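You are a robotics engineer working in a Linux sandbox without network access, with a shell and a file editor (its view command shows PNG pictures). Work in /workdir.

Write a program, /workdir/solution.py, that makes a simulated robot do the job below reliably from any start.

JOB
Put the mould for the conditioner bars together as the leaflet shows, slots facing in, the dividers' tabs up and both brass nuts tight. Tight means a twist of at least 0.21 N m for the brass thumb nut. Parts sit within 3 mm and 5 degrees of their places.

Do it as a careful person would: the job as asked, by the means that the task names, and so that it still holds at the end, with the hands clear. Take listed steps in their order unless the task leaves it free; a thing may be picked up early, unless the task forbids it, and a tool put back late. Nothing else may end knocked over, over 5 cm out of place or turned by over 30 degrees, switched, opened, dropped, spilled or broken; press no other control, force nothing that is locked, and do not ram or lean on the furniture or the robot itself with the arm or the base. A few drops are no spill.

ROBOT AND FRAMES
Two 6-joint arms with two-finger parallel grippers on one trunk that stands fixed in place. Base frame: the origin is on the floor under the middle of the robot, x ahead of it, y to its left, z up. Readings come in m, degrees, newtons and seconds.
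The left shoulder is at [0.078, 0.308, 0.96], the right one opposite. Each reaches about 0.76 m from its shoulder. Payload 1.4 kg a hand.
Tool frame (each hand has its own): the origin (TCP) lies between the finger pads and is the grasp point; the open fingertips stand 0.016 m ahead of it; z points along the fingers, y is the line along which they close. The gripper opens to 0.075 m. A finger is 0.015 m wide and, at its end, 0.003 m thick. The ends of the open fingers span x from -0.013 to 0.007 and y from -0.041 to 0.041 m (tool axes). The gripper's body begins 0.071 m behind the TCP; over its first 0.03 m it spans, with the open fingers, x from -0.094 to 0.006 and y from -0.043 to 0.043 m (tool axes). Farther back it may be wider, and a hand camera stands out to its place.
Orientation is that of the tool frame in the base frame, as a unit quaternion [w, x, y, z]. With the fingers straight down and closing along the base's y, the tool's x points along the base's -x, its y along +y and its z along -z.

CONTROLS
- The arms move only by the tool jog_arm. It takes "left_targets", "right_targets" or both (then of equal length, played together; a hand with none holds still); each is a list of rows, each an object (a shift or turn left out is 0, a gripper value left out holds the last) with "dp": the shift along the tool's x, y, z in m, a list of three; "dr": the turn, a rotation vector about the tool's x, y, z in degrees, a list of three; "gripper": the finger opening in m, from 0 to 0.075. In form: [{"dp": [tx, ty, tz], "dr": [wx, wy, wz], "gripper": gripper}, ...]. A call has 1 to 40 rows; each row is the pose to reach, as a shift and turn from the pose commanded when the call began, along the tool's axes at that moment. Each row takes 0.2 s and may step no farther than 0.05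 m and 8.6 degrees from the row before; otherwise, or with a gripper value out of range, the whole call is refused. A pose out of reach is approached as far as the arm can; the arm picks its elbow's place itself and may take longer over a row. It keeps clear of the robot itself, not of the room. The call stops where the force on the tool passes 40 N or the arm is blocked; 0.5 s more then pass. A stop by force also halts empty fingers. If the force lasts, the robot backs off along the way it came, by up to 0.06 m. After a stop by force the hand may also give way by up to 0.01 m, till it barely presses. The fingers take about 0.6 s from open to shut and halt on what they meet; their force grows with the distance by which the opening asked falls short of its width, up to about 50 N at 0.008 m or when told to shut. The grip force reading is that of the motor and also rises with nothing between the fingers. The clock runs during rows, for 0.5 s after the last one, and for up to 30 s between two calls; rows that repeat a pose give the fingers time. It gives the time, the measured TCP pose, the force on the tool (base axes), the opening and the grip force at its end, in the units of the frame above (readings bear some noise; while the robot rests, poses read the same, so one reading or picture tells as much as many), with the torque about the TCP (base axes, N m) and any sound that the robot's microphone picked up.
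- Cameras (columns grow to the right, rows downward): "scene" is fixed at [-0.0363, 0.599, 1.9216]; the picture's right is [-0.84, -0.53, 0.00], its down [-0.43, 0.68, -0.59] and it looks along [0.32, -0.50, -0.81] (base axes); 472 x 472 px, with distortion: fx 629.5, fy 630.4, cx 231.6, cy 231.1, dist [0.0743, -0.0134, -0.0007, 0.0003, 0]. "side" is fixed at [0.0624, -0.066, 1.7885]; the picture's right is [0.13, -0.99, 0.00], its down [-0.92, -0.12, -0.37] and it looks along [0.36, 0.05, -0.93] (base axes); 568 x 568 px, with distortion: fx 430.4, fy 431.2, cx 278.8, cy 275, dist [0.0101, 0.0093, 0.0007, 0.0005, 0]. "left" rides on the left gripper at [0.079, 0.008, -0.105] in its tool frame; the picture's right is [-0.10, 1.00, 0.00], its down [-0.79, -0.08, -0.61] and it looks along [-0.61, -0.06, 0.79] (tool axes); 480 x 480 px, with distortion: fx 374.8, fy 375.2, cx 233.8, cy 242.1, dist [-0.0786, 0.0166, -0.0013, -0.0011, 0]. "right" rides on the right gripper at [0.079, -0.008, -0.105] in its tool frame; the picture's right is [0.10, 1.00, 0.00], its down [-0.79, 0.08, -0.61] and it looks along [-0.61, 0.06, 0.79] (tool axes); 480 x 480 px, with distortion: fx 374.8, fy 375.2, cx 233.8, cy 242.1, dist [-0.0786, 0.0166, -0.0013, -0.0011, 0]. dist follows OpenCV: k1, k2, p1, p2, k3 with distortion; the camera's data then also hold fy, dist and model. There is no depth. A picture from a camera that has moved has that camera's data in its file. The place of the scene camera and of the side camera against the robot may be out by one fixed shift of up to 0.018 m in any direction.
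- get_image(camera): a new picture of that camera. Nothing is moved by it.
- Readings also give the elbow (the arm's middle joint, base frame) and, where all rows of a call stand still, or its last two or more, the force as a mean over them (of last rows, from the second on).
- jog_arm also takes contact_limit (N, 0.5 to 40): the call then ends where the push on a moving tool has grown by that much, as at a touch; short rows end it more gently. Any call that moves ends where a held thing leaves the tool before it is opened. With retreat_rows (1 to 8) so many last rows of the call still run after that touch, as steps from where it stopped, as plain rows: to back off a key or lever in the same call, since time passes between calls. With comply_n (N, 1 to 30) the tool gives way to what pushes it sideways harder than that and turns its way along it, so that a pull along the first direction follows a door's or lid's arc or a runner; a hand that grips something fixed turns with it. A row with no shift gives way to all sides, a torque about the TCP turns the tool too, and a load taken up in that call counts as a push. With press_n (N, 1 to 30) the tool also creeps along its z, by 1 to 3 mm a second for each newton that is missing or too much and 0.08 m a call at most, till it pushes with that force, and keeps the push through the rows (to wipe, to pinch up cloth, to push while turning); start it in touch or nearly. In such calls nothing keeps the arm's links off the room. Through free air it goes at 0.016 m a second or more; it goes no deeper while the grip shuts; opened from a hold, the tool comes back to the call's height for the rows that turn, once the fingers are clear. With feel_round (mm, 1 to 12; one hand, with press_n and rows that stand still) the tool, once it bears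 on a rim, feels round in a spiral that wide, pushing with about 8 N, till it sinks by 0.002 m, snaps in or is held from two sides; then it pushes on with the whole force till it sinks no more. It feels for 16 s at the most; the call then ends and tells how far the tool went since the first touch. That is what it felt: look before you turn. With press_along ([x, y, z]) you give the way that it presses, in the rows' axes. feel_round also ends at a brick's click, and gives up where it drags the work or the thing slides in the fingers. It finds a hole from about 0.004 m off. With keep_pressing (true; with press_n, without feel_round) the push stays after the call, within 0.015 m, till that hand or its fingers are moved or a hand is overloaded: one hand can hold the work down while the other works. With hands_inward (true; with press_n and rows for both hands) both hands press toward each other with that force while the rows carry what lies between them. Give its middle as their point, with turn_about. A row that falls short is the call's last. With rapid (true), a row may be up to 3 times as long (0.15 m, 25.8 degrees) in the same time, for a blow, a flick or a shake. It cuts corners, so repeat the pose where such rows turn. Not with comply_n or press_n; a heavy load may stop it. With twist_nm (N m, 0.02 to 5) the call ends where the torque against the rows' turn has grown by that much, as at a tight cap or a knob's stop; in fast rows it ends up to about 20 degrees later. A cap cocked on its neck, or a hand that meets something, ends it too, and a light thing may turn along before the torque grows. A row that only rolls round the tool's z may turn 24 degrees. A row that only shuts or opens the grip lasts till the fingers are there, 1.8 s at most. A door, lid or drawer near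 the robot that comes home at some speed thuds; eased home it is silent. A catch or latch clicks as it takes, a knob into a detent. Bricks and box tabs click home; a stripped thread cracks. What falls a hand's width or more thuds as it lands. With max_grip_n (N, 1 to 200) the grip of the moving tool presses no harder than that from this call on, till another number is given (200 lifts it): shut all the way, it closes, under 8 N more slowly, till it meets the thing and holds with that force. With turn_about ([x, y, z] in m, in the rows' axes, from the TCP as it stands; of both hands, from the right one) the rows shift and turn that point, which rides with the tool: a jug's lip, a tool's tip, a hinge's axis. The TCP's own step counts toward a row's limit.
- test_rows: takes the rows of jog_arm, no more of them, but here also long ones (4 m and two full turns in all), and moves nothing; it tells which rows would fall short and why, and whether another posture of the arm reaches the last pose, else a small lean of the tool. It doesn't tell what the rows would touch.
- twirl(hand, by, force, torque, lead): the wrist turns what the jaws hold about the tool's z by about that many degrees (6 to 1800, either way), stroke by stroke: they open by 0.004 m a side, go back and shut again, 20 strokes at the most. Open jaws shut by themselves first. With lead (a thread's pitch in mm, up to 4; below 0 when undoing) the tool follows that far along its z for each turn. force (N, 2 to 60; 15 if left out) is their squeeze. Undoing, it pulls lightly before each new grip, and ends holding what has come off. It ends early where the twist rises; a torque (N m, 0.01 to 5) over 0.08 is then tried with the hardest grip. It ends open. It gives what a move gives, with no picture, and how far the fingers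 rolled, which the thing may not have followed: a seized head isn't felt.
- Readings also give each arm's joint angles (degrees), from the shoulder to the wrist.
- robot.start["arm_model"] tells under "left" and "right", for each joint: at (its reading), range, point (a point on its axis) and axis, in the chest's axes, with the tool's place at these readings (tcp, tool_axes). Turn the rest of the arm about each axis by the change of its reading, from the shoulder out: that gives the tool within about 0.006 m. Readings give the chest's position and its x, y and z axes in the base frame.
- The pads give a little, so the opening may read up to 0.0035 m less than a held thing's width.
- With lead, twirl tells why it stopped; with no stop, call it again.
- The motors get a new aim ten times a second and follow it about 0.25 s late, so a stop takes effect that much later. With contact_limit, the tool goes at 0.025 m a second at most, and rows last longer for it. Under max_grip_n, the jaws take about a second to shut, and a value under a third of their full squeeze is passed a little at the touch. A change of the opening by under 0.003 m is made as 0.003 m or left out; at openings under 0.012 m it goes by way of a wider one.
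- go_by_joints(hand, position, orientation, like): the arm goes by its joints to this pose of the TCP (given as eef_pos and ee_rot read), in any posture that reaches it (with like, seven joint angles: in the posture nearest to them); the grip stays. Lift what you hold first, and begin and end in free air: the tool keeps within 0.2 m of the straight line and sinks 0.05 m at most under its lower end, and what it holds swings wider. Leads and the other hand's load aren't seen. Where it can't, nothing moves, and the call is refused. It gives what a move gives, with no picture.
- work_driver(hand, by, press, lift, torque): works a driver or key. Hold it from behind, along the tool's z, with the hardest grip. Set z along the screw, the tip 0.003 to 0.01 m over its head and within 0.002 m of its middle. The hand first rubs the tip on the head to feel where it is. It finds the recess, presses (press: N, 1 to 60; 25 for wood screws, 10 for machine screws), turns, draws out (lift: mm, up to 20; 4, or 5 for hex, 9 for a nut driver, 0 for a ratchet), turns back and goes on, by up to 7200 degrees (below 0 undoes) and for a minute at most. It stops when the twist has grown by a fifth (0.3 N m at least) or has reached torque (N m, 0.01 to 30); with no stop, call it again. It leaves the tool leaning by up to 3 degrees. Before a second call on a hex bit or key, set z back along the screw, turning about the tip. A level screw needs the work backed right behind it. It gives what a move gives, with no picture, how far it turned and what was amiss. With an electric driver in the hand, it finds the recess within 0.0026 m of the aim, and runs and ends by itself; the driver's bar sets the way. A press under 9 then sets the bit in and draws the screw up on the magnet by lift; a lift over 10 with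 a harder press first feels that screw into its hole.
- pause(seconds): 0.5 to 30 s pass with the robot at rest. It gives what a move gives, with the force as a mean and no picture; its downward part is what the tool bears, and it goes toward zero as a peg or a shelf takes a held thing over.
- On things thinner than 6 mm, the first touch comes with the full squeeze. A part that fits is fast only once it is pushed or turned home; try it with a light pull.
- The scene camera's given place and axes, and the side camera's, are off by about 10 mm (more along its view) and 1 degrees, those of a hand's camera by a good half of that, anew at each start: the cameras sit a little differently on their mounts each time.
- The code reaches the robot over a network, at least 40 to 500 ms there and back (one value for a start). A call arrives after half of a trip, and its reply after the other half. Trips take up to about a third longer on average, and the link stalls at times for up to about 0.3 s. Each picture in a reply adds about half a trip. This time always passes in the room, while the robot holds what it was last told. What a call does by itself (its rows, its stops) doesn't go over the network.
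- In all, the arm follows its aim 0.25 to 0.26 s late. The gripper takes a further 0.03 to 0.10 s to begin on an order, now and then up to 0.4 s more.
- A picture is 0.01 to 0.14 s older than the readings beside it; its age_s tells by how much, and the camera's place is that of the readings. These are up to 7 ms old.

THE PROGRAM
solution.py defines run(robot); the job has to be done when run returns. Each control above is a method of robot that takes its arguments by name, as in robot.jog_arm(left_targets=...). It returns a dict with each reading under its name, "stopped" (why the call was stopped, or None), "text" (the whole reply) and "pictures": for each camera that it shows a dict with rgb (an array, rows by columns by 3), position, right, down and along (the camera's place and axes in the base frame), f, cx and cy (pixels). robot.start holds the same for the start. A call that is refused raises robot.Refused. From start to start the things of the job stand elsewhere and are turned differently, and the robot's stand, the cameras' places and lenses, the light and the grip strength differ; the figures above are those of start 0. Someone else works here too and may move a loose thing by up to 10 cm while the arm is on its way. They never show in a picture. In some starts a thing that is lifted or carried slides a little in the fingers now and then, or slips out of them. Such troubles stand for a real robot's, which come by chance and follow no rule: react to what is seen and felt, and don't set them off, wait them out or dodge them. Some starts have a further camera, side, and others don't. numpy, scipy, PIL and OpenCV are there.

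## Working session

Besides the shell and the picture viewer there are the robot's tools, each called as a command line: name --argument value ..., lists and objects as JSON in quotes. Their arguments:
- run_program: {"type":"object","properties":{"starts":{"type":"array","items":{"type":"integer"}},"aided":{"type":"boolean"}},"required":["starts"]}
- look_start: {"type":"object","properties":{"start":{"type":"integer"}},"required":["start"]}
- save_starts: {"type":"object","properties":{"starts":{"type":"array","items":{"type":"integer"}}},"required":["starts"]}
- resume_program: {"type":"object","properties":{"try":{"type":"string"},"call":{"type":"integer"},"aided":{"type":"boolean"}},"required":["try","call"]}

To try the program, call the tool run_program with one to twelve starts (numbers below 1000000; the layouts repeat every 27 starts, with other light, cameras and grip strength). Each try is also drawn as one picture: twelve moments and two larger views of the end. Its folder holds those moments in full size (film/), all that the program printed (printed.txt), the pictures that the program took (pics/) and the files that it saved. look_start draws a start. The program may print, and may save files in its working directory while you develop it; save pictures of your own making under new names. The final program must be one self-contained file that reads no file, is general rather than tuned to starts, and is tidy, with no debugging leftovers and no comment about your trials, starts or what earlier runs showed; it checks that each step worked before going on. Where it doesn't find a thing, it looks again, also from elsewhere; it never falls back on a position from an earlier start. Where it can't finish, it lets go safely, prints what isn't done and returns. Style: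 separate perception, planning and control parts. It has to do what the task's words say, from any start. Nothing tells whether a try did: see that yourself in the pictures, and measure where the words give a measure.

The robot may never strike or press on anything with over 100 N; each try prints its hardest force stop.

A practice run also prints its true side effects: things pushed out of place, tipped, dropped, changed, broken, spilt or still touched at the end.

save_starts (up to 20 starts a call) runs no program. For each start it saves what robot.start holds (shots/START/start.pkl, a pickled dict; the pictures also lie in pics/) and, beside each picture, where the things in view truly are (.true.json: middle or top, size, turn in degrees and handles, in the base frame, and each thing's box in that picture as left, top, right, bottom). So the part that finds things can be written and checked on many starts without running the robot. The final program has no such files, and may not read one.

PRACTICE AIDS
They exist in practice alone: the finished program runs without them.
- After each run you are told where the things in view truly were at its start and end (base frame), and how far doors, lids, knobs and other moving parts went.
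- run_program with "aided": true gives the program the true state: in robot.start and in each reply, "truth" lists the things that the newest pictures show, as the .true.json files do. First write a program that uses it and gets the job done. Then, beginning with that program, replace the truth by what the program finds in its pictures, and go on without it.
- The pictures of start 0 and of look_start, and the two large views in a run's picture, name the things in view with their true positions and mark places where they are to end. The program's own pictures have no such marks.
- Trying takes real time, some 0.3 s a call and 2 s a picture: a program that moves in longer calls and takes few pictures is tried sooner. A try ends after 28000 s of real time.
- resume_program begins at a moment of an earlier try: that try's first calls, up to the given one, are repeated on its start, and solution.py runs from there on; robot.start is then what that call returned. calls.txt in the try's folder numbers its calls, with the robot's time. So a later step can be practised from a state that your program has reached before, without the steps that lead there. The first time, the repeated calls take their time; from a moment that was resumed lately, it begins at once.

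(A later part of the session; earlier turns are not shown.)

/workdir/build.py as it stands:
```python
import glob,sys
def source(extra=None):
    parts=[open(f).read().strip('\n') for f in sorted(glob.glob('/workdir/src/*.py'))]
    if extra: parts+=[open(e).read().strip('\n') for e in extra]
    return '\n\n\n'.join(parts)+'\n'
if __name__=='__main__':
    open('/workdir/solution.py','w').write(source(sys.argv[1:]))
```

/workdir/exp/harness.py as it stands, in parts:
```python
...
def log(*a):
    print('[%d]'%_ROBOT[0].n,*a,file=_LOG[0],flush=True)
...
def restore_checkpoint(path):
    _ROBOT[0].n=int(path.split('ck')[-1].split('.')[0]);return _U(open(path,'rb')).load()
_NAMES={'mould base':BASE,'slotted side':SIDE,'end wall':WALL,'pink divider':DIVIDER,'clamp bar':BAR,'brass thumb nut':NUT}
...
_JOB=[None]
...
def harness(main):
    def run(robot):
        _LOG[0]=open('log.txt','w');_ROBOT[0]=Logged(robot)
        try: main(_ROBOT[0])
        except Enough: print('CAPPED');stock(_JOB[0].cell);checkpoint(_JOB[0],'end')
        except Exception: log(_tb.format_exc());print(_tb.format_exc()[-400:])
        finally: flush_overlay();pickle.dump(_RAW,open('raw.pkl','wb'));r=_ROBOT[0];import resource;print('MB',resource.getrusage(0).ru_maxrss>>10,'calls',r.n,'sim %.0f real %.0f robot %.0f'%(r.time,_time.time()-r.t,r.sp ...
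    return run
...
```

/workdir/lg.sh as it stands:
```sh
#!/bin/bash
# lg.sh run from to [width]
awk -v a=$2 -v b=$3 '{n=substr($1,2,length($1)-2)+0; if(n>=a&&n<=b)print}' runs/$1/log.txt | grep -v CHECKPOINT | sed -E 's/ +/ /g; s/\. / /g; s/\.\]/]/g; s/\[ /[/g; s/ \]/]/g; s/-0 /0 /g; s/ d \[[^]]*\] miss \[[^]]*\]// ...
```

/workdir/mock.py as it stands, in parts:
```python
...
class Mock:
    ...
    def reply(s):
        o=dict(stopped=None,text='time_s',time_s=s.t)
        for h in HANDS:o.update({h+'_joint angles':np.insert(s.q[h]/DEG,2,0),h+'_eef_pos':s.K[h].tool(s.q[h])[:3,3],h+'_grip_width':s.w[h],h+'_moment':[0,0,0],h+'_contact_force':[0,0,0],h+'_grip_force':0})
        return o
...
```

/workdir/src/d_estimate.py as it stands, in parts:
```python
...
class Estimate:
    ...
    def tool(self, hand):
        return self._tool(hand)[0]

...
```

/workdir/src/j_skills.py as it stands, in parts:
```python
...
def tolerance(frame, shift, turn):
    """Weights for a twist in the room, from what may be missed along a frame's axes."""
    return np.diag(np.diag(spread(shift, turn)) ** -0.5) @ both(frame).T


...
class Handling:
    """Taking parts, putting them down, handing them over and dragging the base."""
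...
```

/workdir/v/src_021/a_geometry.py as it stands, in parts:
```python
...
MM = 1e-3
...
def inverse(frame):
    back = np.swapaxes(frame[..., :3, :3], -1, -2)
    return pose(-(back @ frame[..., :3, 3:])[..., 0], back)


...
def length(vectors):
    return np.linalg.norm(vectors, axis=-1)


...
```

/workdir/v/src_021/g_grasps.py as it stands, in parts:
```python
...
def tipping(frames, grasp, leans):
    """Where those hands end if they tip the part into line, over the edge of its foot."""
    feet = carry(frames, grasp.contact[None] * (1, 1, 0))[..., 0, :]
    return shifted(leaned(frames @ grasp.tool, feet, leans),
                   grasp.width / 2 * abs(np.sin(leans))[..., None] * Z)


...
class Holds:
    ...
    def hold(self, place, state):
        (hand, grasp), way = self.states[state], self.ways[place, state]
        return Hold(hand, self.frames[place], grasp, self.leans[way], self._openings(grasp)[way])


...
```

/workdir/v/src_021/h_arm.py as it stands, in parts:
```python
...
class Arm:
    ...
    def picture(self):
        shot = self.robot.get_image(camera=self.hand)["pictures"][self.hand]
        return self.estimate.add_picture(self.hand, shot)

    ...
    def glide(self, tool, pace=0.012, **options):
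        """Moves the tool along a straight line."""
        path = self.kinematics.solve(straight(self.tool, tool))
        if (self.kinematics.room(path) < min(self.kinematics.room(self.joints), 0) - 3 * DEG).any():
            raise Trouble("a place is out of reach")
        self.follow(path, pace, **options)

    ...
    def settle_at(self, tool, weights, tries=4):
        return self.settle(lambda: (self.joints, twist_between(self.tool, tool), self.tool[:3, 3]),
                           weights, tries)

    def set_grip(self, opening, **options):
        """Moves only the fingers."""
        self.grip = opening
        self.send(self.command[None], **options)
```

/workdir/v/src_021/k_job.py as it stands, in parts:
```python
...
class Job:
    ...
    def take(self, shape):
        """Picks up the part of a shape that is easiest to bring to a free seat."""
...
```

View /workdir/v/a.png

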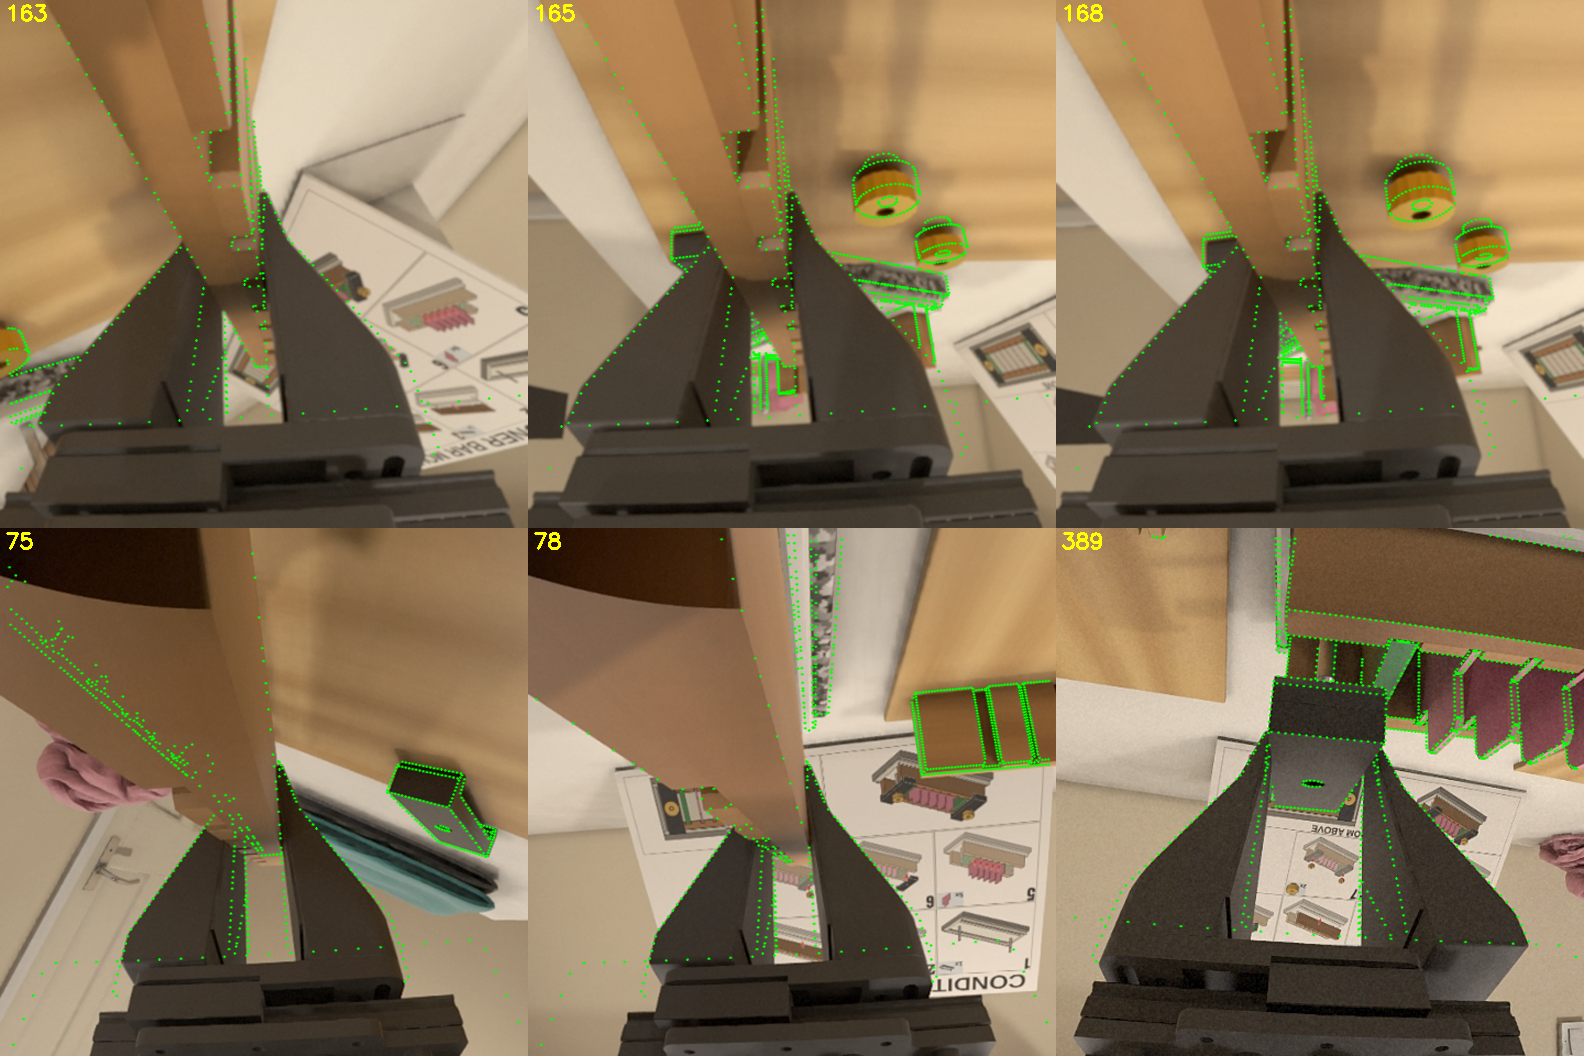

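```bash
cd /workdir && ./lg.sh 021_start7 66 74 200; ./lg.sh 021_start14 154 161 200; echo; ./lg.sh 021_start9 236 250 200; echo;  ./lg.sh 021_start14 225 235 200; echo; ./lg.sh 021_start25 189 199 200
```

```text
[66] follow r [0.1 -0.9 1.7] [-0.1 -0.1 -0.1] F [-0.4, -0.5, 0.1] w 0.075
[67] follow l [-0.5 -4.9 1.7] [-0.4 0 -0.4] F [0.6, -0.4, 0.0] w 0.0529
[68] sight side True n191 e0.80 col0.96 con0.36 s1.5 shift [-0.2 -0.6 0.5] [-0.5 -0.2 0] est-true [1.3 1 1.2] yaw -0.0 tilt 0/0
[69] follow l [0.7 1.1 0.7] [-0.1 -0.1 0.2] F [0.9, -1.4, 0.1] w 0.0529
[69] settle [0 4.9 -0.4] [0 -0.2 0.3] -> [-0.8 -1 -0.6] [0 -0.5 -0.3] 0.6
[70] follow l [0.5 0.2 2.3] [0.1 0.1 -0.2] F [1.1, -1.1, 0.1] w 0.0529
[71] follow l [0.5 0 1] [0.4 -0.3 0.1] F [-0.9, 0.9, -0.1] w 0.0529
[71] settle [-0.5 -0.2 -2.3] [-0.1 -0.1 0.2] -> [-0.4 0 -1.4] [0.4 -0.3 0.3] 0.9
[72] follow l [0.5 1.1 -6.1] [-0.3 0.1 0.3] F [1.4, -0.8, -0.4] w 0.0151
[73] grip 0.0 -> 0.0137 21.2 moved [0.4 0.5 0.5] [0.1 -0.1 0.1]
[74] follow l [2.5 0 -0.2] [-0.1 -0.3 0.1] F [-0.6, 0.1, -1.0] w 0.0137
[154] follow l [2 -0.7 1.4] [-0.1 -0.5 -0.1] F [0.3, -0.1, 0.2] w 0.0531
[155] follow l [0.6 -0.2 0.5] [-0.1 -0.2 0] F [-2.4, 0.5, -0.3] w 0.0531
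[155] settle [-1.7 2.5 -5.3] [-0.2 -0.1 0.6] -> [1 -0.4 -3.1] [-0.8 -1 -0.2] 0.7
[156] follow l [1.7 2.2 2.3] [-0.1 -0.1 0.5] F [0.0, 1.8, -0.1] w 0.0531
[157] follow l [-0.4 2.7 -0.4] [0.5 0.2 0.4] F [-3.3, 0.9, -0.6] w 0.0531
[158] follow l [-0.5 1 -0.2] [0 0.2 0.2] F [0.7, -1.2, 0.1] w 0.0531
[159] follow l [0.4 1.2 -0.1] [0.1 0 0.2] F [-2.3, 1.1, -0.2] w 0.0531
[159] settle [-1.7 -2.2 -2.3] [0.1 0.1 -0.5] -> [0.7 -1.7 -1] [0.4 -0.7 0.7] 1.1
[160] follow l [-2.2 2 -7] [0.2 0.9 0.3] F [1.0, -0.2, -1.1] w 0.0193
[161] grip 0.0 -> 0.0138 24.6 moved [0.7 -0.7 1.1] [0 -0.3 -0.1]

[236] LOOK_ROUND t=515 [545 -187 788]
[236] sight base True n140 e0.92 col0.65 con0.34 s1.4 shift [-0.5 0.7 -0.5] [0.1 0 -0.1] est-true [0.8 -1.8 0.6] yaw -0.1 tilt 0/0
[236] sight side True n235 e0.86 col0.77 con0.53 s2.0 shift [-0.1 0.4 0.4] [-0.1 0 0.1] est-true [0.9 -2.2 -0.1] yaw 0.0 tilt 0/0
[236] sight side True n223 e0.89 col0.88 con0.54 s2.0 shift [-0.7 1.7 2] [0.6 -0.1 0.1] est-true [0.9 0.2 1.5] yaw -0.0 tilt 1/0
[236] TAKE t=515 
[236] PICK t=515 end wall right c[0 0 38] tilt 40 lean 20 open 44 at [641 -511 748]
[237] follow r [-1 -3 1] [0.1 0.1 -0.2] F [-1.6, -0.7, -0.1] w 0.0437
[238] sight end wall True n 82 e0.97 col0.97 con0.96 s1.8 shift [-1.2 2.6 0.6] [0 0.2 0.1] est-true [2.3 -1.9 0.8] yaw 0.3 tilt 0/0
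[239] follow r [0.5 -1.2 0.6] [0 -0.2 -0.1] F [-1.7, 0.7, -0.5] w 0.0437
[239] settle [0.2 5.4 -0.4] [0 0 0.1] -> [-0.8 1.4 -0.3] [-0.2 0 -0.1] 0.7
[240] follow r [1.7 1.3 4.2] [0 -0.4 0.4] F [-5.8, 1.0, -0.1] w 0.0437
[241] follow r [1.3 0.8 1.5] [-0.3 -0.2 0] F [-2.7, 1.0, -0.9] w 0.0437
[242] follow r [0 2.1 -0.2] [0 0.2 0.2] F [0.4, 0.5, -0.1] w 0.0437
[243] follow r [-0.2 0.8 -0.4] [0.1 0.1 0.1] F [-0.3, -0.3, -0.3] w 0.0437
[243] settle [-1.7 -1.3 -4.2] [0 0.4 -0.4] -> [1.2 -1.6 -2] [-1.8 0 -1.1] 1.6
[244] follow r [0.2 0.7 0.5] [0.2 -0.1 0.1] F [0.9, -0.3, 0.7] w 0.0226
[245] grip 0.0 -> 0.0066 0.0 moved [0.1 0.2 0.1] [0 0 0]
[246] TROUBLE in pick the end wall slipped out of the fingers
[246] PRINT Trying again: the end wall slipped out of the fingers.
[246] COME_CLEAR t=534 left
[246] COME_CLEAR t=534 right
[247] grip 0.012 -> 0.0121 0.1 moved [0.1 -0.1 -0] [0 0 -0]
[247] SEARCH t=535 end wall
[247] LOOK_ROUND t=535 [645 -502 748]
[248] follow r [-1.3 -0.2 -3.3] [0.3 0.4 0.2] F [0.4, -0.8, -0.5] w 0.0749
[250] follow r [-3.3 1.1 -5.5] [0.3 0.9 -0.4] F [-0.4, 0.9, -1.1] w 0.0749

[225] LOOK_ROUND t=588 [464 -279 792]
[225] sight base True n159 e0.92 col0.56 con0.19 s1.4 shift [1.5 0.3 0.3] [0 -0.1 0.2] est-true [1.5 0.2 0.7] yaw 0.5 tilt 0/0
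[225] sight side True n173 e0.92 col0.94 con0.67 s2.4 shift [-0.5 -0.4 0.4] [-0.2 -0.4 0] est-true [0.2 -1.1 -0.2] yaw 0.4 tilt 0/0
[225] sight side True n235 e0.85 col0.86 con0.72 s2.6 shift [-0.5 0.7 0.6] [-0.1 -0.2 0.1] est-true [-0.5 -0.2 1] yaw 0.6 tilt 0/180
[225] sight end wall True n 46 e1.00 col0.99 con0.70 s1.1 shift [-0.9 0.4 0.8] [0 -0.5 0.2] est-true [-1.1 0.2 0.5] yaw -0.3 tilt 0/0
[225] TAKE t=588 
[225] PICK t=588 end wall right c[0 0 38] tilt 42 lean 30 open 49 at [631 -542 749]
[226] follow r [0 -3.4 2.6] [-0.2 -0.1 -0.1] F [-1.8, 0.6, 0.7] w 0.0492
[227] sight end wall True n132 e0.81 col0.97 con0.81 s1.7 shift [-0.8 2.5 0.6] [0.1 0.1 0] est-true [1.1 -1.2 1.7] yaw 0.3 tilt 1/0
[228] follow r [1 -0.7 0.5] [-0.1 -0.2 0.2] F [-2.2, 1.5, 0.0] w 0.0492
[228] settle [-0.4 5.8 -2.3] [0.3 0.2 0.1] -> [-0.8 0.5 -1.2] [0 -0.1 -0.2] 0.6
[229] follow r [1.6 1.6 3.2] [0 0 0.3] F [-1.9, 1.8, 0.5] w 0.0492
[230] follow r [0.3 0.4 -0] [0.1 0 0.1] F [-4.9, 1.5, 0.2] w 0.0492
[230] settle [-1.6 -1.6 -3.2] [0 0 -0.3] -> [0 -0.7 -0.7] [-1.4 -0.2 -0.6] 0.7
[231] follow r [1.2 0.4 -2] [0.4 -0.1 0.1] F [1.9, 0.1, 0.0] w 0.0244
[232] grip 0.0 -> 0.0 0.3 moved [0.2 0.5 -0.1] [0 0 0.1]
[233] follow r [0 -0.2 -6] [0.3 0.4 -0] F [2.5, -0.3, -0.4] w 0.0488
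[233] TROUBLE in pick the end wall wasn't gripped squarely
[233] PRINT Trying again: the end wall wasn't gripped squarely.
[233] COME_CLEAR t=606 left
[233] COME_CLEAR t=606 right
[233] SEARCH t=606 end wall
[233] LOOK_ROUND t=606 [630 -540 748]
[234] follow r [1.5 0.2 0.2] [0.1 -0.2 0] F [2.1, 0.1, 0.9] w 0.0747

[189] LOOK_ROUND t=432 [450 -28 788]
[189] sight base True n213 e0.94 col0.84 con0.36 s1.1 shift [-0.2 1.1 -0.7] [0 0.2 0.1] est-true [-2.6 -0.7 0.8] yaw -0.0 tilt 0/0
[189] sight side True n226 e0.88 col0.97 con0.87 s1.7 shift [-0.7 1.1 1.1] [-0.1 1.3 0.1] est-true [-2.5 0.4 0.9] yaw 0.0 tilt 1/0
[189] TAKE t=432 
[189] PICK t=432 side left c[-12 0 42] tilt 53 lean 46 open 60 at [744 266 749]
[190] follow l [1.1 -0.1 -0.6] [-0.1 0.2 -0] F [1.3, 0.2, -0.1] w 0.0598
[191] sight side True n209 e0.93 col0.96 con0.58 s2.1 shift [-1.6 -2.5 0.7] [-0.5 0 -0.1] est-true [-1.7 1.8 1.3] yaw 0.2 tilt 0/0
[191] settle [-3.2 -1.7 0.8] [-0.3 -0.2 -0.3] -> [-3.2 -1.7 0.8] [-0.3 -0.2 -0.3] 0.9
[192] follow l [0.2 -1.4 3.5] [-0.2 -0.4 -0.2] F [-3.7, 0.5, 0.6] w 0.0598
[193] follow l [-0.3 -2.1 0.5] [0.2 -0.1 0.2] F [-1.3, -0.3, 0.7] w 0.0598
[194] follow l [0.1 1.2 0.3] [0.2 -0.1 0.3] F [3.6, -0.1, 0.4] w 0.0598
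[195] follow l [-0.3 0 0.1] [0.3 0.1 -0.1] F [0.4, -0.8, 1.0] w 0.0598
[195] settle [-0.2 1.4 -3.5] [0.2 0.4 0.2] -> [1 0 -0.9] [1.2 -0.6 1.4] 0.9
[196] follow l [-2.6 1.8 -8.6] [-0.2 0.7 0.2] F [1.6, 0.0, -0.3] w 0.0198
[197] grip 0.0 -> 0.0 0.1 moved [-0.2 -0.1 -0.1] [0 0 -0]
[198] follow l [-0.7 1 -6.6] [-0.1 0.3 0.2] F [1.5, -0.2, 0.3] w 0.0598
[198] TROUBLE in pick the side wasn't gripped squarely
[198] PRINT Trying again: the side wasn't gripped squarely.
[198] COME_CLEAR t=465 left
[199] follow l [0.2 0.8 -1.8] [0 -0.2 0.1] F [0.7, 0.1, -0.2] w 0.0598
[199] COME_CLEAR t=467 right
[199] SEARCH t=467 side
[199] LOOK_ROUND t=467 [742 265 748]
```

```bash
cd /workdir && cat src/h_arm.py src/g_grasps.py
```

```text
# ======================================================================================
# Control: one soft arm
# ======================================================================================

FRICTION = np.array([0.42, 1.3, 0.85, 0.85, 0.85, 0.85]) * DEG
SAG = np.array([0.08, 0.1, 0.35, 0, 0, 0]) * DEG
# How far each joint may miss a small step; the shoulder and the elbow stick and slip.
COARSENESS = np.array([0.08, 0.4, 0.5, 0.12, 0.12, 0.12]) * DEG
STIFFNESS = np.array([80.0, 80, 80, 10, 10, 10])    # N m per radian
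WEIGHTS = {SIDE: 1.4, WALL: 0.3, DIVIDER: 0.1, BAR: 0.6, NUT: 0.45}    # N
SHOULDER, ROLL = 1, 5


class Trouble(Exception):
    """A step can't go on as planned."""


class Lost(Trouble):
    """A part isn't where it was thought to be."""

    def __init__(self, body, how="isn't where it was"):
        super().__init__(f"the {body.shape.name} {how}")
        self.body = body


class Arm:
    """Moves an arm along joint paths. Each joint is led by the angle that its friction holds
    back, which is learnt from where the moves end.

    Joint angles given to its methods are true ones, as the estimate has them.
    """

    def __init__(self, robot, hand, estimate):
        self.robot, self.hand, self.estimate = robot, hand, estimate
        self.state = estimate.arms[hand]
        self.kinematics, self.nominal = self.state.kinematics, self.state.nominal
        self.lead = np.stack([-SAG, FRICTION], 1)
        self.lead_doubt = np.array([np.diag([f, 0.3 * f]) ** 2 for f in FRICTION])
        self.grip = WIDE_OPEN
        self.load, self.grasp = None, None      # the part that it carries, and how it took it
        self.read(robot.start)
        self.command, self.anchored = self.reading.copy(), False

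    # ---- readings

    def read(self, reply):
        """Takes in a reply; the tool's place is read more finely than the joints."""
        joints = np.delete(reply[f"{self.hand}_joint angles"], 2) * DEG
        tool, axes, points = self.nominal.chain(joints)
        lever = np.cross(axes, tool[:3, 3] - points)
        miss = np.array(reply[f"{self.hand}_eef_pos"]) - tool[:3, 3]
        self.reading = joints + lever @ np.linalg.solve(lever.T @ lever + 0.01 * np.eye(3), miss)
        self.estimate.note_joints(self.hand, self.reading)
        self.state.opening = reply[f"{self.hand}_grip_width"]
        self.reply = reply

    @property
    def joints(self):
        state = self.state
        return state.joints + self.estimate.joint_errors(self.hand, state.joints, state.lag, state.noise)

    @property
    def tool(self):
        return self.estimate.tool(self.hand)

    def picture(self):
        shot = self.robot.get_image(camera=self.hand)["pictures"][self.hand]
        return self.estimate.add_picture(self.hand, shot)

    # ---- commands

    def rows(self, commands):
        """jog_arm's rows that lead from the standing command through joint commands."""
        relative = inverse(self.nominal.tool(self.command)) @ self.nominal.tool(commands)
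        return [{"dp": frame[:3, 3].tolist(), "dr": (rotvec(frame) / DEG).tolist(),
                 "gripper": float(self.grip)} for frame in relative]

    def call(self, control, **arguments):
        try:
            self.read(getattr(self.robot, control)(**arguments))
        except self.robot.Refused as refusal:
            raise Trouble(f"a move was refused: {refusal}") from refusal

    def send(self, commands, **options):
        """Plays joint commands, one to a row; steps too long for a row are divided."""
        steps, last = [], self.command
        for command in np.clip(commands, JOINT_LOW - 8 * DEG * (np.arange(6) == 2), JOINT_HIGH):
            twist = twist_between(*self.nominal.tool(np.array([last, command])))
            count = int(max(length(twist[:3]) / 0.045, length(twist[3:]) / (8.4 * DEG))) + 1
            steps += list(np.linspace(last, command, count + 1)[1:])
            last = command
        for start in range(0, len(steps), 40):
            part = np.array(steps[start:start + 40])
            self.call("jog_arm", **{f"{self.hand}_targets": self.rows(part)}, **options)
            self.command = part[-1]
            stopped = self.reply["stopped"] or "out of reach" in self.reply["text"]
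            if stopped:
                self.lose_command()
                self.call("pause", seconds=1.0)
            if self.load and self.state.opening < 0.4 * self.grasp.width:
                raise Lost(self.load, "slipped out of the fingers")
            if stopped:
                raise Trouble(f"the {self.hand} arm was stopped")

    def lose_command(self):
        """After a stop, the standing command is only known to lie near the readings."""
        self.command, self.anchored = self.reading.copy(), False

    def anchor(self):
        """Makes the standing command known exactly; the hand must be in free air."""
        if self.anchored:
            return
        command = np.clip(self.reading + self.offset(self.reading), JOINT_LOW, JOINT_HIGH)
        tool = self.nominal.tool(command)
        self.call("go_by_joints", hand=self.hand, position=tool[:3, 3].tolist(),
                  orientation=np.roll(Rotation.from_matrix(tool[:3, :3]).as_quat(), 1).tolist(),
                  like=np.insert(command / DEG, 2, 0).tolist())
        self.command, self.anchored = command, True

    def offset(self, readings, force=0 * Z):
        """What a command must add to hold the arm and its load, and to push with a force."""
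        tool, axes, points = self.nominal.chain(readings)
        torques = np.cross(axes, tool[..., None, :3, 3] - points) @ force
        if self.load:
            centre = carry(tool @ self.load.frame, self.load.shape.centre[None])
            torques += np.cross(axes, centre - points)[..., 2] * WEIGHTS[self.load.shape]
        return self.lead[:, 0] + torques / STIFFNESS

    def as_read(self, path):
        """The readings at which the arm truly has these joint angles."""
        state = self.state
        steps = np.diff(np.vstack([self.joints, path]), axis=0)
        out, lag = [], state.lag
        for joints, step in zip(path, steps):
            lag = np.clip(lag - step / PLAY, -1, 1)
            reading = joints - self.estimate.values[state.offsets]
            out.append(joints - self.estimate.joint_errors(self.hand, reading, lag, state.noise))
        return np.array(out)

    def paced(self, goals, pace):
        """Readings along a path, at most pace metres apart, and closer at a long path's ends."""
        goals = np.vstack([self.state.joints, goals])
        tools = self.nominal.tool(goals)
        turn = length(rotvec(tools[1:, :3, :3] @ np.swapaxes(tools[:-1, :3, :3], 1, 2)))
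        steps = np.maximum(length(np.diff(tools[:, :3, 3], axis=0)), 0.3 * turn)
        travelled = np.r_[0, np.cumsum(steps + 1e-9)]
        count = int(travelled[-1] / pace) + 1
        marks = np.arange(count + 1.0)
        if count > 3:
            marks = np.sort(np.r_[marks, 0.4, count - 0.4])
        return np.array([np.interp(marks / count * travelled[-1], travelled, column)
                         for column in goals.T]).T

    def follow(self, path, pace=0.035, free=True, wait=2, extra=0.0, force=0 * Z, ease=True,
               grip=None, **options):
        """Moves along a joint path, pushing with a force, and then eases the joints' drive.

        A move that may end in a touch isn't free, and teaches nothing about friction.
        extra adds to the lead of the joints that move. With grip, the fingers move first.
        """
        goals = self.paced(self.as_read(path), pace)
        drives = [np.zeros(6)]
        for step in np.diff(goals, axis=0):
            drives.append(np.clip(drives[-1] + step / (0.04 * DEG), -1, 1))
        commands = list(goals + self.offset(goals, force) + (self.lead[:, 1] + extra) * drives)[1:]
        for waypoint in goals[2:-2]:
            self.estimate.note_joints(self.hand, waypoint)
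        self.grip = self.grip if grip is None else grip
        self.send(np.array([self.command] * (grip is not None) + commands + commands[-1:] * wait
                           + [goals[-1] + self.offset(goals[-1])] * ease), **options)
        if free and self.anchored:
            self.learn(commands[-1], drives[-1], (self.reading - goals[0]) * drives[-1] > 0.15 * DEG)

    def relax(self):
        """Takes the strain out of the joints, where they are."""
        self.follow(self.joints[None], free=False, wait=0, ease=False)

    def learn(self, command, drive, moved):
        """Updates each moved joint's lead from how far it stayed behind its command."""
        misses = command - self.reading - self.offset(self.reading) - drive * self.lead[:, 1]
        for j in np.flatnonzero(moved & (abs(drive) == 1)):
            row = np.array([1, drive[j]])
            doubt = self.lead_doubt[j] + np.diag([0.04, 0.02]) ** 2 * DEG ** 2
            gain = doubt @ row / (row @ doubt @ row + (0.25 * FRICTION[j]) ** 2)
            self.lead[j] += gain * np.clip(misses[j], -2 * FRICTION[j], 2 * FRICTION[j])
            self.lead_doubt[j] = doubt - np.outer(gain, row @ doubt)

    def glide(self, tool, pace=0.012, **options):
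        """Moves the tool along a straight line."""
        path = self.kinematics.solve(straight(self.tool, tool))
        if (self.kinematics.room(path) < min(self.kinematics.room(self.joints), 0) - 3 * DEG).any():
            raise Trouble("a place is out of reach")
        self.follow(path, pace, **options)

    def lift(self, height, **options):
        """Raises the tool by a height, or as far as it will go."""
        paths = [raised(self.kinematics, self.tool, share * height) for share in (1, 0.7, 0.4, 0)]
        self.follow(next(path for path in paths if path is not None), 0.018, free=False, **options)

    def back_off(self, distance=APPROACH, **options):
        """Draws the tool back along its own axis, or else upward."""
        tool = backed_off(self.tool, distance)
        if self.kinematics.room(self.kinematics.solve(tool)) > -2 * DEG:
            self.glide(tool, free=False, **options)
        else:
            self.lift(distance, **options)

    def twist(self):
        """The torque, beyond the wrist's friction, with which the hand turns clockwise."""
        strain = STIFFNESS[ROLL] * self.kinematics.sign * (self.command - self.reading)[ROLL]
        felt = self.reply[f"{self.hand}_moment"][2]
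        return (strain + felt) / 2 - 0.8 * STIFFNESS[ROLL] * self.lead[ROLL, 1]

    def correction(self, joints, miss, point, weights):
        """The change of the fewest and finest joints that takes back a weighted miss.

        miss is the twist about a point that is wanted at these joint angles.
        """
        _, axes, points = self.kinematics.chain(joints)
        design = weights @ np.vstack([np.cross(axes, point - points).T, axes.T])
        best, best_cost = np.zeros(6), length(weights @ miss) ** 2
        for moving in list(itertools.product((False, True), repeat=6))[1:]:
            columns = design * moving
            change = np.linalg.solve(columns.T @ columns + np.eye(6) / (4 * DEG) ** 2,
                                     columns.T @ weights @ miss)
            cost = (length(weights @ miss - design @ change) ** 2 + ((columns * COARSENESS) ** 2).sum()
                    + (change ** 2).sum() / (4 * DEG) ** 2)
            if cost < best_cost:
                best, best_cost = change, cost
        return best

    def settle(self, aim, weights, tries=6):
        """Nudges the joints until a weighted miss is under 1; gives its last size.

        aim gives the joint angles, the twist wanted there and the point that it is about.
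        """
        extra = np.zeros(6)
        for attempt in range(tries + 1):
            joints, miss, point = aim()
            change = self.correction(joints, miss, point, weights)
            if length(weights @ miss) < 1 or attempt == tries or not change.any():
                return length(weights @ miss)
            before = self.reading
            self.follow((self.joints + change)[None], wait=1, extra=extra)
            short = abs(change) - (self.reading - before) * np.sign(change)
            extra = np.where(short > 0.5 * abs(change), extra + np.minimum(short, 0.4 * FRICTION), 0)

    def settle_at(self, tool, weights, tries=4):
        return self.settle(lambda: (self.joints, twist_between(self.tool, tool), self.tool[:3, 3]),
                           weights, tries)

    def set_grip(self, opening, **options):
        """Moves only the fingers."""
        self.grip = opening
        self.send(self.command[None], **options)
# ======================================================================================
# Planning: grasps and regrasps
# ======================================================================================

# The hand comes in along its own axis from this far back; to the other hand, from farther.
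APPROACH, STANDOFF = 0.045, 0.1
# By how much the fingers may open beyond a part's width, to take it and to leave it.
TAKING, LEAVING = np.array([0.024, 0.014]), np.array([0.016, 0.010, 0.005])
LEANS = np.array([0, 10, -10, 20, -20, 30, -30, 38, -38, 46, -46]) * DEG
REGRASP_COST, HANDOVER_COST = 3.0, 4.0
SPINS = 12


@dataclass(eq=False)
class Grasp:
    tool: np.ndarray        # the tool's pose in the shape's frame
    contact: np.ndarray     # the point between the fingers, in the shape's frame
    width: float
    cost: float
    swings: bool = False    # whether leaning fingers swing the part into line as they shut
    leeway: float = 0.0     # 1 for a grasp that has been made, where less room will do


def grasp_family(contacts, lines, approaches, pitches, tips, width, swings=False):
    """Grasps that pivot about the closing line; tips is how far the fingers reach past it (mm)."""
    family = []
    for contact, line, approach, pitch, tip in itertools.product(contacts, lines, approaches, pitches, tips):
        contact = np.array(contact) * MM
        along = rot(line * pitch * DEG) @ approach
        tool = pose(contact + (tip - 16) * MM * along,
                    np.column_stack([np.cross(line, along), line, along]))
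        cost = 6 * abs(contact[0]) + 0.04 * max(9 - tip, 0)
        family.append(Grasp(tool, contact, width * MM, cost, swings))
    return family


def far_nut_grasps():
    """Grasps for a nut at the end of the reach: high on its head, or with the camera rolled aside."""
    def family(z, pitches, tip, width):
        return grasp_family([(0, 0, z)], (Y, -Y), [-Z], pitches + [-pitch for pitch in pitches], [tip], width)

    rolled = [replace(grasp, tool=grasp.tool @ pose(rotation=turns(2, roll * DEG)), cost=1.0)
              for grasp in family(17.5, [54, 58], 5, 30) for roll in (-28, 28)]
    grasps = rolled + family(16, [49, 53], 4, 27.3) + family(8, [128, 131, 134], 4, 27.3)
    return [replace(grasp, cost=grasp.cost + 1) for grasp in grasps]


PITCHES, FINE_PITCHES, FLAT_PITCHES = range(-40, 41, 10), range(-45, 46, 5), (-40, -20, 0, 20, 40)
XS, YS, ZS = (X, -X), (Y, -Y), (Z, -Z)
GRASPS = {
    BASE: grasp_family([(0, 0, 48)], YS, [-Z], PITCHES, [10], 8),   # on a stud, from its foot
    SIDE: (grasp_family([(x, 0, 42) for x in (-36, -12, 12, 36)], YS, [-Z], PITCHES, [13], 14, True)
           + grasp_family([(x, 0, 27.5) for x in (-30, 0, 30)], ZS, YS, FLAT_PITCHES, [2], 55)),
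    WALL: (grasp_family([(x, 0, 38) for x in (-14, 0, 14)], YS, [-Z], FINE_PITCHES, [11], 10, True)
           + grasp_family([(0, 0, 18)], XS, YS, FLAT_PITCHES, [3, 0], 67)),
    DIVIDER: (grasp_family([(0, 0, 58)], YS, [-Z], FINE_PITCHES, [12], 3)
              + grasp_family([(0, 0, 22)], XS, YS, FLAT_PITCHES, [0.5, -2, -5], 67)),
    BAR: (grasp_family([(0, 0, 5)], YS, [-Z], FINE_PITCHES, [4], 34)
          + grasp_family([(-22, 0, 5), (22, 0, 5)], YS, ZS, FLAT_PITCHES, [3.5, 0], 34)
          + grasp_family([(-22, 0, 5), (22, 0, 5)], ZS, YS, FLAT_PITCHES, [8], 10)),
    NUT: (grasp_family([(0, 0, 14)], YS, [-Z], np.arange(-180, 180, 7.5), [9, 5], 27.3)
          + grasp_family([(0, 0, 11)], YS, [-Z], np.arange(90, 271, 7.5), [3], 27.3)
          + far_nut_grasps()),
}
# Turns that leave a shape as it was.
SYMMETRIES = {shape: pose(rotation=turns(2, np.arange(count) * 2 * np.pi / count))
              for shape, count in ((SIDE, 1), (WALL, 2), (DIVIDER, 2), (BAR, 2), (NUT, 24))}
# The ways in which a part may be put down between two grasps.
STOPOVERS = {SIDE: [UPRIGHT], WALL: [UPRIGHT], DIVIDER: [ON_BACK], BAR: [UPRIGHT],
             NUT: [UPRIGHT, FLIP_X, turns(1, np.pi / 2), turns(1, np.pi / 2)]}


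def posture_cost(kinematics, tools, least=3 * DEG):
    """A small cost that grows near the joints' limits, and is infinite with less room than least."""
    room = kinematics.room(kinematics.solve(tools))
    return np.where(room > least, 0.8 * np.exp(-room.clip(0) / (9 * DEG)), np.inf)


def backed_off(tools, distance=APPROACH):
    return shifted(tools, -distance * tools[..., :3, 2])


def leaned(tools, pivots, angles):
    """Tool poses swung about level lines, through the pivots, that cross the closing line."""
    axes = unit(np.cross(Z, tools[..., :3, 1]))
    swing = Rotation.from_rotvec((axes * angles[..., None]).reshape(-1, 3)).as_matrix()
    return pose(pivots, swing.reshape(tools.shape[:-2] + (3, 3))) @ shifted(tools, -pivots)


def squared_up(shape, frame, line):
    """A pose; a round part's is turned about its axis till its y axis comes nearest to a line."""
    if shape is not NUT:
        return frame
    return frame @ pose(rotation=turns(2, np.arctan2(-frame[:3, 0] @ line, frame[:3, 1] @ line)))


def reaching(frames, grasp, leans):
    """Where leaning hands reach round an upright part."""
    return leaned(frames @ grasp.tool, carry(frames, grasp.contact[None])[..., 0, :], leans)


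def tipping(frames, grasp, leans):
    """Where those hands end if they tip the part into line, over the edge of its foot."""
    feet = carry(frames, grasp.contact[None] * (1, 1, 0))[..., 0, :]
    return shifted(leaned(frames @ grasp.tool, feet, leans),
                   grasp.width / 2 * abs(np.sin(leans))[..., None] * Z)


@dataclass
class Hold:
    """A hand on a part: the part's pose, the grasp, and how the hand leans as it takes it."""
    hand: str
    frame: np.ndarray
    grasp: Grasp
    lean: np.float64
    opening: float

    @property
    def tool(self):
        return reaching(self.frame, self.grasp, self.lean)


class Holds:
    """The cost of each state, that is each hand with each grasp, on a part at each of some poses.

    The hand must be able to back off and to rise from there, and may tilt only so far.
    Without obstacles, only its reach counts.
    """

    def __init__(self, arms, obstacles, frames, grasps, margins, leans=LEANS[:1], rise=0.02,
                 tilt=63 * DEG, facing=False):
        self.frames, self.states = frames, list(itertools.product(HANDS, grasps))
        self.leans, self.margins = np.array(list(itertools.product(leans, margins))).T
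        self.obstacles, self.rise, self.tilt, self.facing = obstacles, rise, tilt, facing
        table = np.array([self._costs(arms[hand], grasp) for hand, grasp in self.states])
        self.costs, self.ways = table.min(2).T, table.argmin(2).T

    def _openings(self, grasp):
        return np.minimum(grasp.width + self.margins + 0.03 * abs(np.sin(self.leans)), WIDE_OPEN)

    def _costs(self, arm, grasp):
        frames = np.repeat(self.frames[:, None], len(self.leans), 1)
        tools = frames @ grasp.tool
        live = (abs(tools[..., 2, 1]) < 0.42) | self.facing
        live &= (self.leans == 0) | grasp.swings & (frames[..., 2, 2] > 0.97)
        if self.leans.any():
            tools = reaching(frames, grasp, self.leans)
        tilts = np.arccos(np.clip(-tools[..., 2, 2], -1, 1))
        live &= tilts < self.tilt
        if self.facing:
            live &= arm.kinematics.sign * tools[..., 1, 2] > 0.4
        costs = np.where(live, grasp.cost + 0.4 * tilts ** 2 + 0.6 * abs(self.leans)
                         + 15 * (self.margins.max() - self.margins), np.inf)
        for moved in (lambda t: t, backed_off,
                      lambda t: backed_off(t, STANDOFF) if self.facing else shifted(t, self.rise * Z)):
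            live = np.isfinite(costs)
            if live.any():
                costs[live] += posture_cost(arm.kinematics, moved(tools[live]),
                                            (3 - 2.5 * grasp.leeway) * DEG) / 2
        openings = self._openings(grasp)
        for opening in np.unique(openings):
            live = np.isfinite(costs) & (openings == opening)
            if self.obstacles and live.any():
                points = hand_points(arm.eye, opening, coarse=len(frames) > 60)
                clearance = self.obstacles.clearance(tools[live], points, floor_weight=3)
                if self.leans.any():
                    clearance = np.minimum(clearance, 2 * MM + self.obstacles.clearance(
                        tipping(frames, grasp, self.leans)[live], points, floor_weight=3))
                costs[live] += np.where(clearance >= -4 * MM * grasp.leeway,
                                        np.exp(-clearance.clip(0) / (3 * MM)), np.inf)
        return costs

    def hold(self, place, state):
        (hand, grasp), way = self.states[state], self.ways[place, state]
        return Hold(hand, self.frames[place], grasp, self.leans[way], self._openings(grasp)[way])


def taking_holds(arms, obstacles, shape, frame, grasps):
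    """The holds on a part that rests at a pose; a round one may be taken from any side."""
    frames = squared_up(shape, frame, np.cross(Z, frame[:3, 2]))[None]
    if shape is NUT:
        frames = frames @ SYMMETRIES[NUT][:12]
    return Holds(arms, obstacles, frames, grasps, TAKING, LEANS if shape in (SIDE, WALL) else LEANS[:1],
                 rise=HOLDER.high[2] * (shape is DIVIDER))


def seating_holds(arms, obstacles, shape, seats, grasps, margins):
    """The holds on a part in each of some seats, each way round that it fits.

    A hold on a nut must also let the hand turn it far enough to start it.
    """
    frames = (seats[..., None, :, :] @ SYMMETRIES[shape]).reshape(-1, 4, 4)
    holds = Holds(arms, obstacles, frames, grasps, margins, rise=ENTRY[shape] + 0.02,
                  tilt=(33 if shape is NUT else 52) * DEG)
    if shape is NUT:
        count = len(SYMMETRIES[NUT])
        shares = np.isfinite(holds.costs).reshape(-1, count, len(holds.states)).mean(1).repeat(count, 0)
        holds.costs += np.where(shares > 0.3, 3 * (0.65 - shares).clip(0), np.inf)
    return holds


def free_rests(shape, rotations, obstacles, table, count=96):
    """Random poses in which a shape would rest firmly on one level, clear of everything.

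    They come in runs of SPINS; those of a round part share their place and how it lies.
    """
    spots = MAP.points[table & (MAP.points[..., 0] < 0.62)]
    run = SPINS if shape is NUT else 1
    spins = np.arange(run) * 2 * np.pi / run
    points = thin_out(shape.points, 12 * MM)
    widened = (points - shape.centre) * (1 + 0.012 / (shape.high - shape.centre)) + shape.centre
    found = np.zeros((0, 4, 4))
    for _ in range(40):
        tries = 2400 // run
        places = spots[RANDOM.integers(len(spots), size=tries)].repeat(run, 0)
        turned = (turns(2, (RANDOM.uniform(0, 2 * np.pi, (tries, 1)) + spins).ravel())
                  @ np.array(rotations)[RANDOM.integers(len(rotations), size=tries)].repeat(run, 0))
        frames = resting(shape, turned, places, obstacles.ground[obstacles.GRID.index(places)])
        around = carry(frames, widened)
        fine = np.ptp(obstacles.ground[obstacles.GRID.index(around)], axis=1) == 0
        fine &= table[MAP.index(around)].all(1)
        fine[fine] = obstacles.clearance(frames[fine], points, floor_weight=0) >= 14 * MM
        found = np.vstack([found, frames[fine.reshape(-1, run).all(1).repeat(run)]])
        if len(found) >= count * SPINS:
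            break
    return found[:min(count, len(found) // SPINS) * SPINS]


def meeting_places(shape, obstacles, count=2500):
    """Random poses of a shape in the air between the arms."""
    rotations = Rotation.random(count, random_state=RANDOM).as_matrix()
    centres = RANDOM.uniform((0.33, -0.06, 0.85), (0.48, 0.06, 0.92), (count, 3))
    frames = pose(centres - rotations @ shape.centre, rotations)
    return frames[obstacles.clearance(frames, thin_out(shape.points, 12 * MM)) >= 24 * MM]


def gap_between(first, second):
    """About how far two open hands on one part stay apart; each is given as its eye and its hold."""
    gaps = []
    for (eye, hold), (other_eye, other_hold) in ((first, second), (second, first)):
        points = carry(inverse(other_hold.grasp.tool) @ hold.grasp.tool,
                       hand_points(eye, hold.opening, coarse=True))
        gaps += [shape.depth(carry(inverse(frame), points)).min()
                 for shape, frame in hand_pieces(other_eye, other_hold.opening)]
    return min(gaps)


class Route:
    """The cost that remains, from each state, till a part is in one of some seats.

    At first only the direct ways count. A grasp that a hand has now may be given as held.
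    """

    def __init__(self, arms, obstacles, shape, seats, held=None):
        self.arms, self.obstacles, self.shape = arms, obstacles, shape
        self.grasps = GRASPS[shape] + [held] * (held is not None)
        self.seated = seating_holds(arms, obstacles, shape, seats, self.grasps, LEAVING)
        self.options = np.array([self.seated.costs.min(0)] + [[np.inf] * len(self.seated.states)] * 2)
        self.takeable = np.array([0 if grasp.leeway == 0 else np.inf for _, grasp in self.seated.states])

    @property
    def remaining(self):
        return self.options.min(0)

    def add_regrasps(self, table):
        """Lets the part also be put down and taken anew, or handed over."""
        frames = free_rests(self.shape, STOPOVERS[self.shape], self.obstacles, table)
        self.resting = Holds(self.arms, self.obstacles, frames, self.grasps, TAKING[:1], rise=0.01)
        self.meeting, self.handovers = self._handovers()
        all_round = (self.shape is NUT) & (abs(frames[:, 2, 2]) > 0.9)
        for _ in range(6):
            onward = self.remaining + self.takeable
            takes = (self.resting.costs + onward).min(1)
            takes = np.where(all_round, takes.reshape(-1, SPINS).min(1).repeat(SPINS), takes)
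            self.via_rest = self.resting.costs + REGRASP_COST + takes[:, None]
            self.via_hand = self.handovers + onward
            self.options[1:] = self.via_rest.min(0, initial=np.inf), self.via_hand.min(1)

    def _handovers(self):
        """The holds in the air, and the cost of each handover from one state to another."""
        count = len(self.grasps)
        handovers = np.full((2 * count, 2 * count), np.inf)
        if self.shape is NUT:
            return None, handovers
        meeting = Holds(self.arms, self.obstacles, meeting_places(self.shape, self.obstacles),
                        self.grasps, TAKING[:1], facing=True)
        for left in range(count):
            live = np.flatnonzero(np.isfinite(meeting.costs[:, left]))
            costs = (meeting.costs[live, left, None] + meeting.costs[live, count:]).min(0, initial=np.inf)
            for right in count + np.flatnonzero(np.isfinite(costs)):
                pair = [(self.arms[hand].eye, meeting.hold(0, state))
                        for hand, state in zip(HANDS, (left, right))]
                if pair[0][1].grasp.tool[:3, 2] @ pair[1][1].grasp.tool[:3, 2] < 0.3:
                    gap = gap_between(*pair)
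                    if gap > 7 * MM:
                        handovers[left, right] = handovers[right, left] = (
                            HANDOVER_COST + costs[right - count] + 3 * np.exp(-gap / (8 * MM)))
        return meeting, handovers

    def best_take(self, frame, obstacles, failures):
        """The cost and the hold of the best way to take a part that rests at a pose.

        failures counts how often each state has been tried in vain.
        """
        holds = taking_holds(self.arms, obstacles, self.shape, frame, self.grasps)
        totals = holds.costs + self.remaining + [1.5 * failures[state] for state in holds.states]
        place, state = np.unravel_index(totals.argmin(), totals.shape)
        return totals[place, state], holds.hold(place, state)

    def held_state(self, hand):
        return self.seated.states.index((hand, self.grasps[-1]))

    def best_move(self, state):
        """What to do next from a state: "seat" or "rest" with its hold, or "pass" with both."""
        option = self.options[:, state].argmin()
        if option == 0:
            return "seat", self.seated.hold(self.seated.costs[:, state].argmin(), state)
        if option == 1:
            return "rest", self.resting.hold(self.via_rest[:, state].argmin(), state)
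        taker = self.via_hand[state].argmin()
        place = (self.meeting.costs[:, state] + self.meeting.costs[:, taker]).argmin()
        return "pass", (self.meeting.hold(place, state), self.meeting.hold(place, taker))
```

```bash
cd /workdir && cat exp/full.py && ls runs/021_start9/ck23* runs/021_start14/ck22* runs/021_start25/ck18* && grep -a "STOCK end wall" runs/021_start9/log.txt | head -8 | cut -c1-150; grep -a "STOCK end wall" runs/021_start14/log.txt | head -8| cut -c1-150;  grep -a "STOCK side" runs/021_start25/log.txt | head -8| cut -c1-150
cat > exp/x_lean.py <<'EOF'
def told(name,near):
    T=_ROBOT[0].truth;T=T['things'] if isinstance(T,dict) else T
    ts=[t for t in T if _NAMES.get(t['name']) is name]
    if not ts: return None
    t=min(ts,key=lambda t:length(near-t['centre']));return (np.array(t['centre'])/MM).round(1),t['yaw'],t['tilt']
def close_in(self, arm, body, hold, force):
    arm.glide(hold.tool, free=False)
    arm.settle_at(hold.tool, tolerance(hold.tool, (2, 1.5, 2), (3, 4, 2)), tries=3)
    frame = inverse(arm.tool) @ hold.frame
    def see(w): arm.picture();log('SEE',w,'open',arm.state.opening,arm.reply[arm.hand+'_grip_force'],told(body.shape,hold.frame[:3,3]),'tcp',(arm.tool[:3,3]/MM).round(1))
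    see('before')
    arm.glide(tipping(hold.frame, hold.grasp, hold.lean), 0.006, free=False)
    see('glided')
    for o in np.arange(hold.opening-.008,hold.grasp.width,-.005):
        arm.set_grip(o,max_grip_n=6);see(o)
    arm.set_grip(0,max_grip_n=6);see('soft')
    arm.set_grip(0.0, max_grip_n=force);see('hard')
    raise Enough
Handling.close_in=close_in
def main(robot):
    job=restore_checkpoint(CK);_JOB[0]=job;job.take(SHAPE)
run=harness(main)
EOF
echo "CK='/workdir/runs/021_start9/ck236.pkl';SHAPE=WALL" > exp/which.py; python3 build.py exp/harness.py exp/which.py exp/x_lean.py
```

```text
run=harness(run)
runs/021_start14/ck225.pkl
runs/021_start25/ck189.pkl
runs/021_start9/ck236.pkl
[101]   STOCK end wall [ 641. -511.  772.] yaw 174 tilt 0  est-true [ 4.  -4.2  0.5] yaw 0.4 tilt 0/0
[101]   STOCK end wall [ 634. -581.  772.] yaw 174 tilt 1  est-true [ 4.2 -4.4  0.6] yaw 0.3 tilt 1/0
[255]   STOCK end wall [ 634. -581.  772.] yaw 174 tilt 1  est-true [ 3.6 -4.   0.9] yaw 0.2 tilt 1/0
[255]   STOCK end wall [ 639. -517.  753.] yaw 174 tilt 90  est-true [ 2.9 -3.5 -0.4] yaw -39.8 tilt 90/90
[290]   STOCK end wall [ 487. -125.  792.] yaw -162 tilt 0 seated est-true [ 0.9 -1.  -0.1] yaw 0.4 tilt 0/0
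[290]   STOCK end wall [ 638. -518.  753.] yaw 174 tilt 90  est-true [ 2.1 -3.8 -0.4] yaw -52.7 tilt 90/90
[298]   STOCK end wall [ 487. -125.  792.] yaw -162 tilt 0 seated est-true [ 0.9 -1.  -0.1] yaw 0.4 tilt 0/0
[298]   STOCK end wall [ 638. -518.  753.] yaw 174 tilt 90  est-true [ 2.4 -3.7  0.1] yaw -52.8 tilt 90/90
[52]   STOCK end wall [ 635. -472.  772.] yaw 176 tilt 1  est-true [ 2.2 -3.   0.7] yaw 0.5 tilt 1/0
[52]   STOCK end wall [ 631. -542.  772.] yaw -4 tilt 1  est-true [ 1.8 -3.4  1.3] yaw 0.4 tilt 1/0
[241]   STOCK end wall [ 464. -278.  792.] yaw 154 tilt 0 seated est-true [ 0.2 -0.3 -0.3] yaw -0.6 tilt 0/0
[241]   STOCK end wall [ 629. -544.  754.] yaw 176 tilt 90  est-true [ 1.3 -2.7  0.8] yaw 78.4 tilt 90/90
[249]   STOCK end wall [ 464. -278.  792.] yaw 154 tilt 0 seated est-true [ 0.3 -0.3 -0.3] yaw -0.5 tilt 0/0
[249]   STOCK end wall [ 629. -544.  754.] yaw 176 tilt 90  est-true [ 1.4 -2.5  0.9] yaw 78.5 tilt 90/90
[257]   STOCK end wall [ 465. -278.  792.] yaw 154 tilt 0 seated est-true [ 0.6 -0.4 -0.3] yaw -0.5 tilt 0/0
[257]   STOCK end wall [ 629. -543.  754.] yaw 176 tilt 90  est-true [ 1.3 -2.3  1. ] yaw 78.3 tilt 90/90
[52]   STOCK side [647. 283. 778.] yaw 93 tilt 1  est-true [-1.1  3.9  2.5] yaw 0.4 tilt 1/0
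[52]   STOCK side [744. 267. 777.] yaw -96 tilt 1  est-true [0.1 4.5 1.6] yaw 0.3 tilt 1/0
[207]   STOCK side [450. -27. 788.] yaw -101 tilt 0 seated est-true [-3.   0.4 -0.2] yaw 0.0 tilt 0/0
[207]   STOCK side [742. 265. 755.] yaw 72 tilt 90  est-true [-2.2  2.1 -0.2] yaw 0.3 tilt 90/90
[215]   STOCK side [450. -27. 788.] yaw -101 tilt 0 seated est-true [-3.1  0.4 -0.2] yaw 0.1 tilt 0/0
[215]   STOCK side [741. 267. 755.] yaw 72 tilt 90  est-true [-2.6  3.7 -0.4] yaw 0.4 tilt 90/90
[223]   STOCK side [450. -27. 788.] yaw -101 tilt 0 seated est-true [-3.1  0.4 -0.2] yaw 0.1 tilt 0/0
[223]   STOCK side [741. 267. 755.] yaw 72 tilt 90  est-true [-2.7  3.5  0.2] yaw 0.4 tilt 90/90
```

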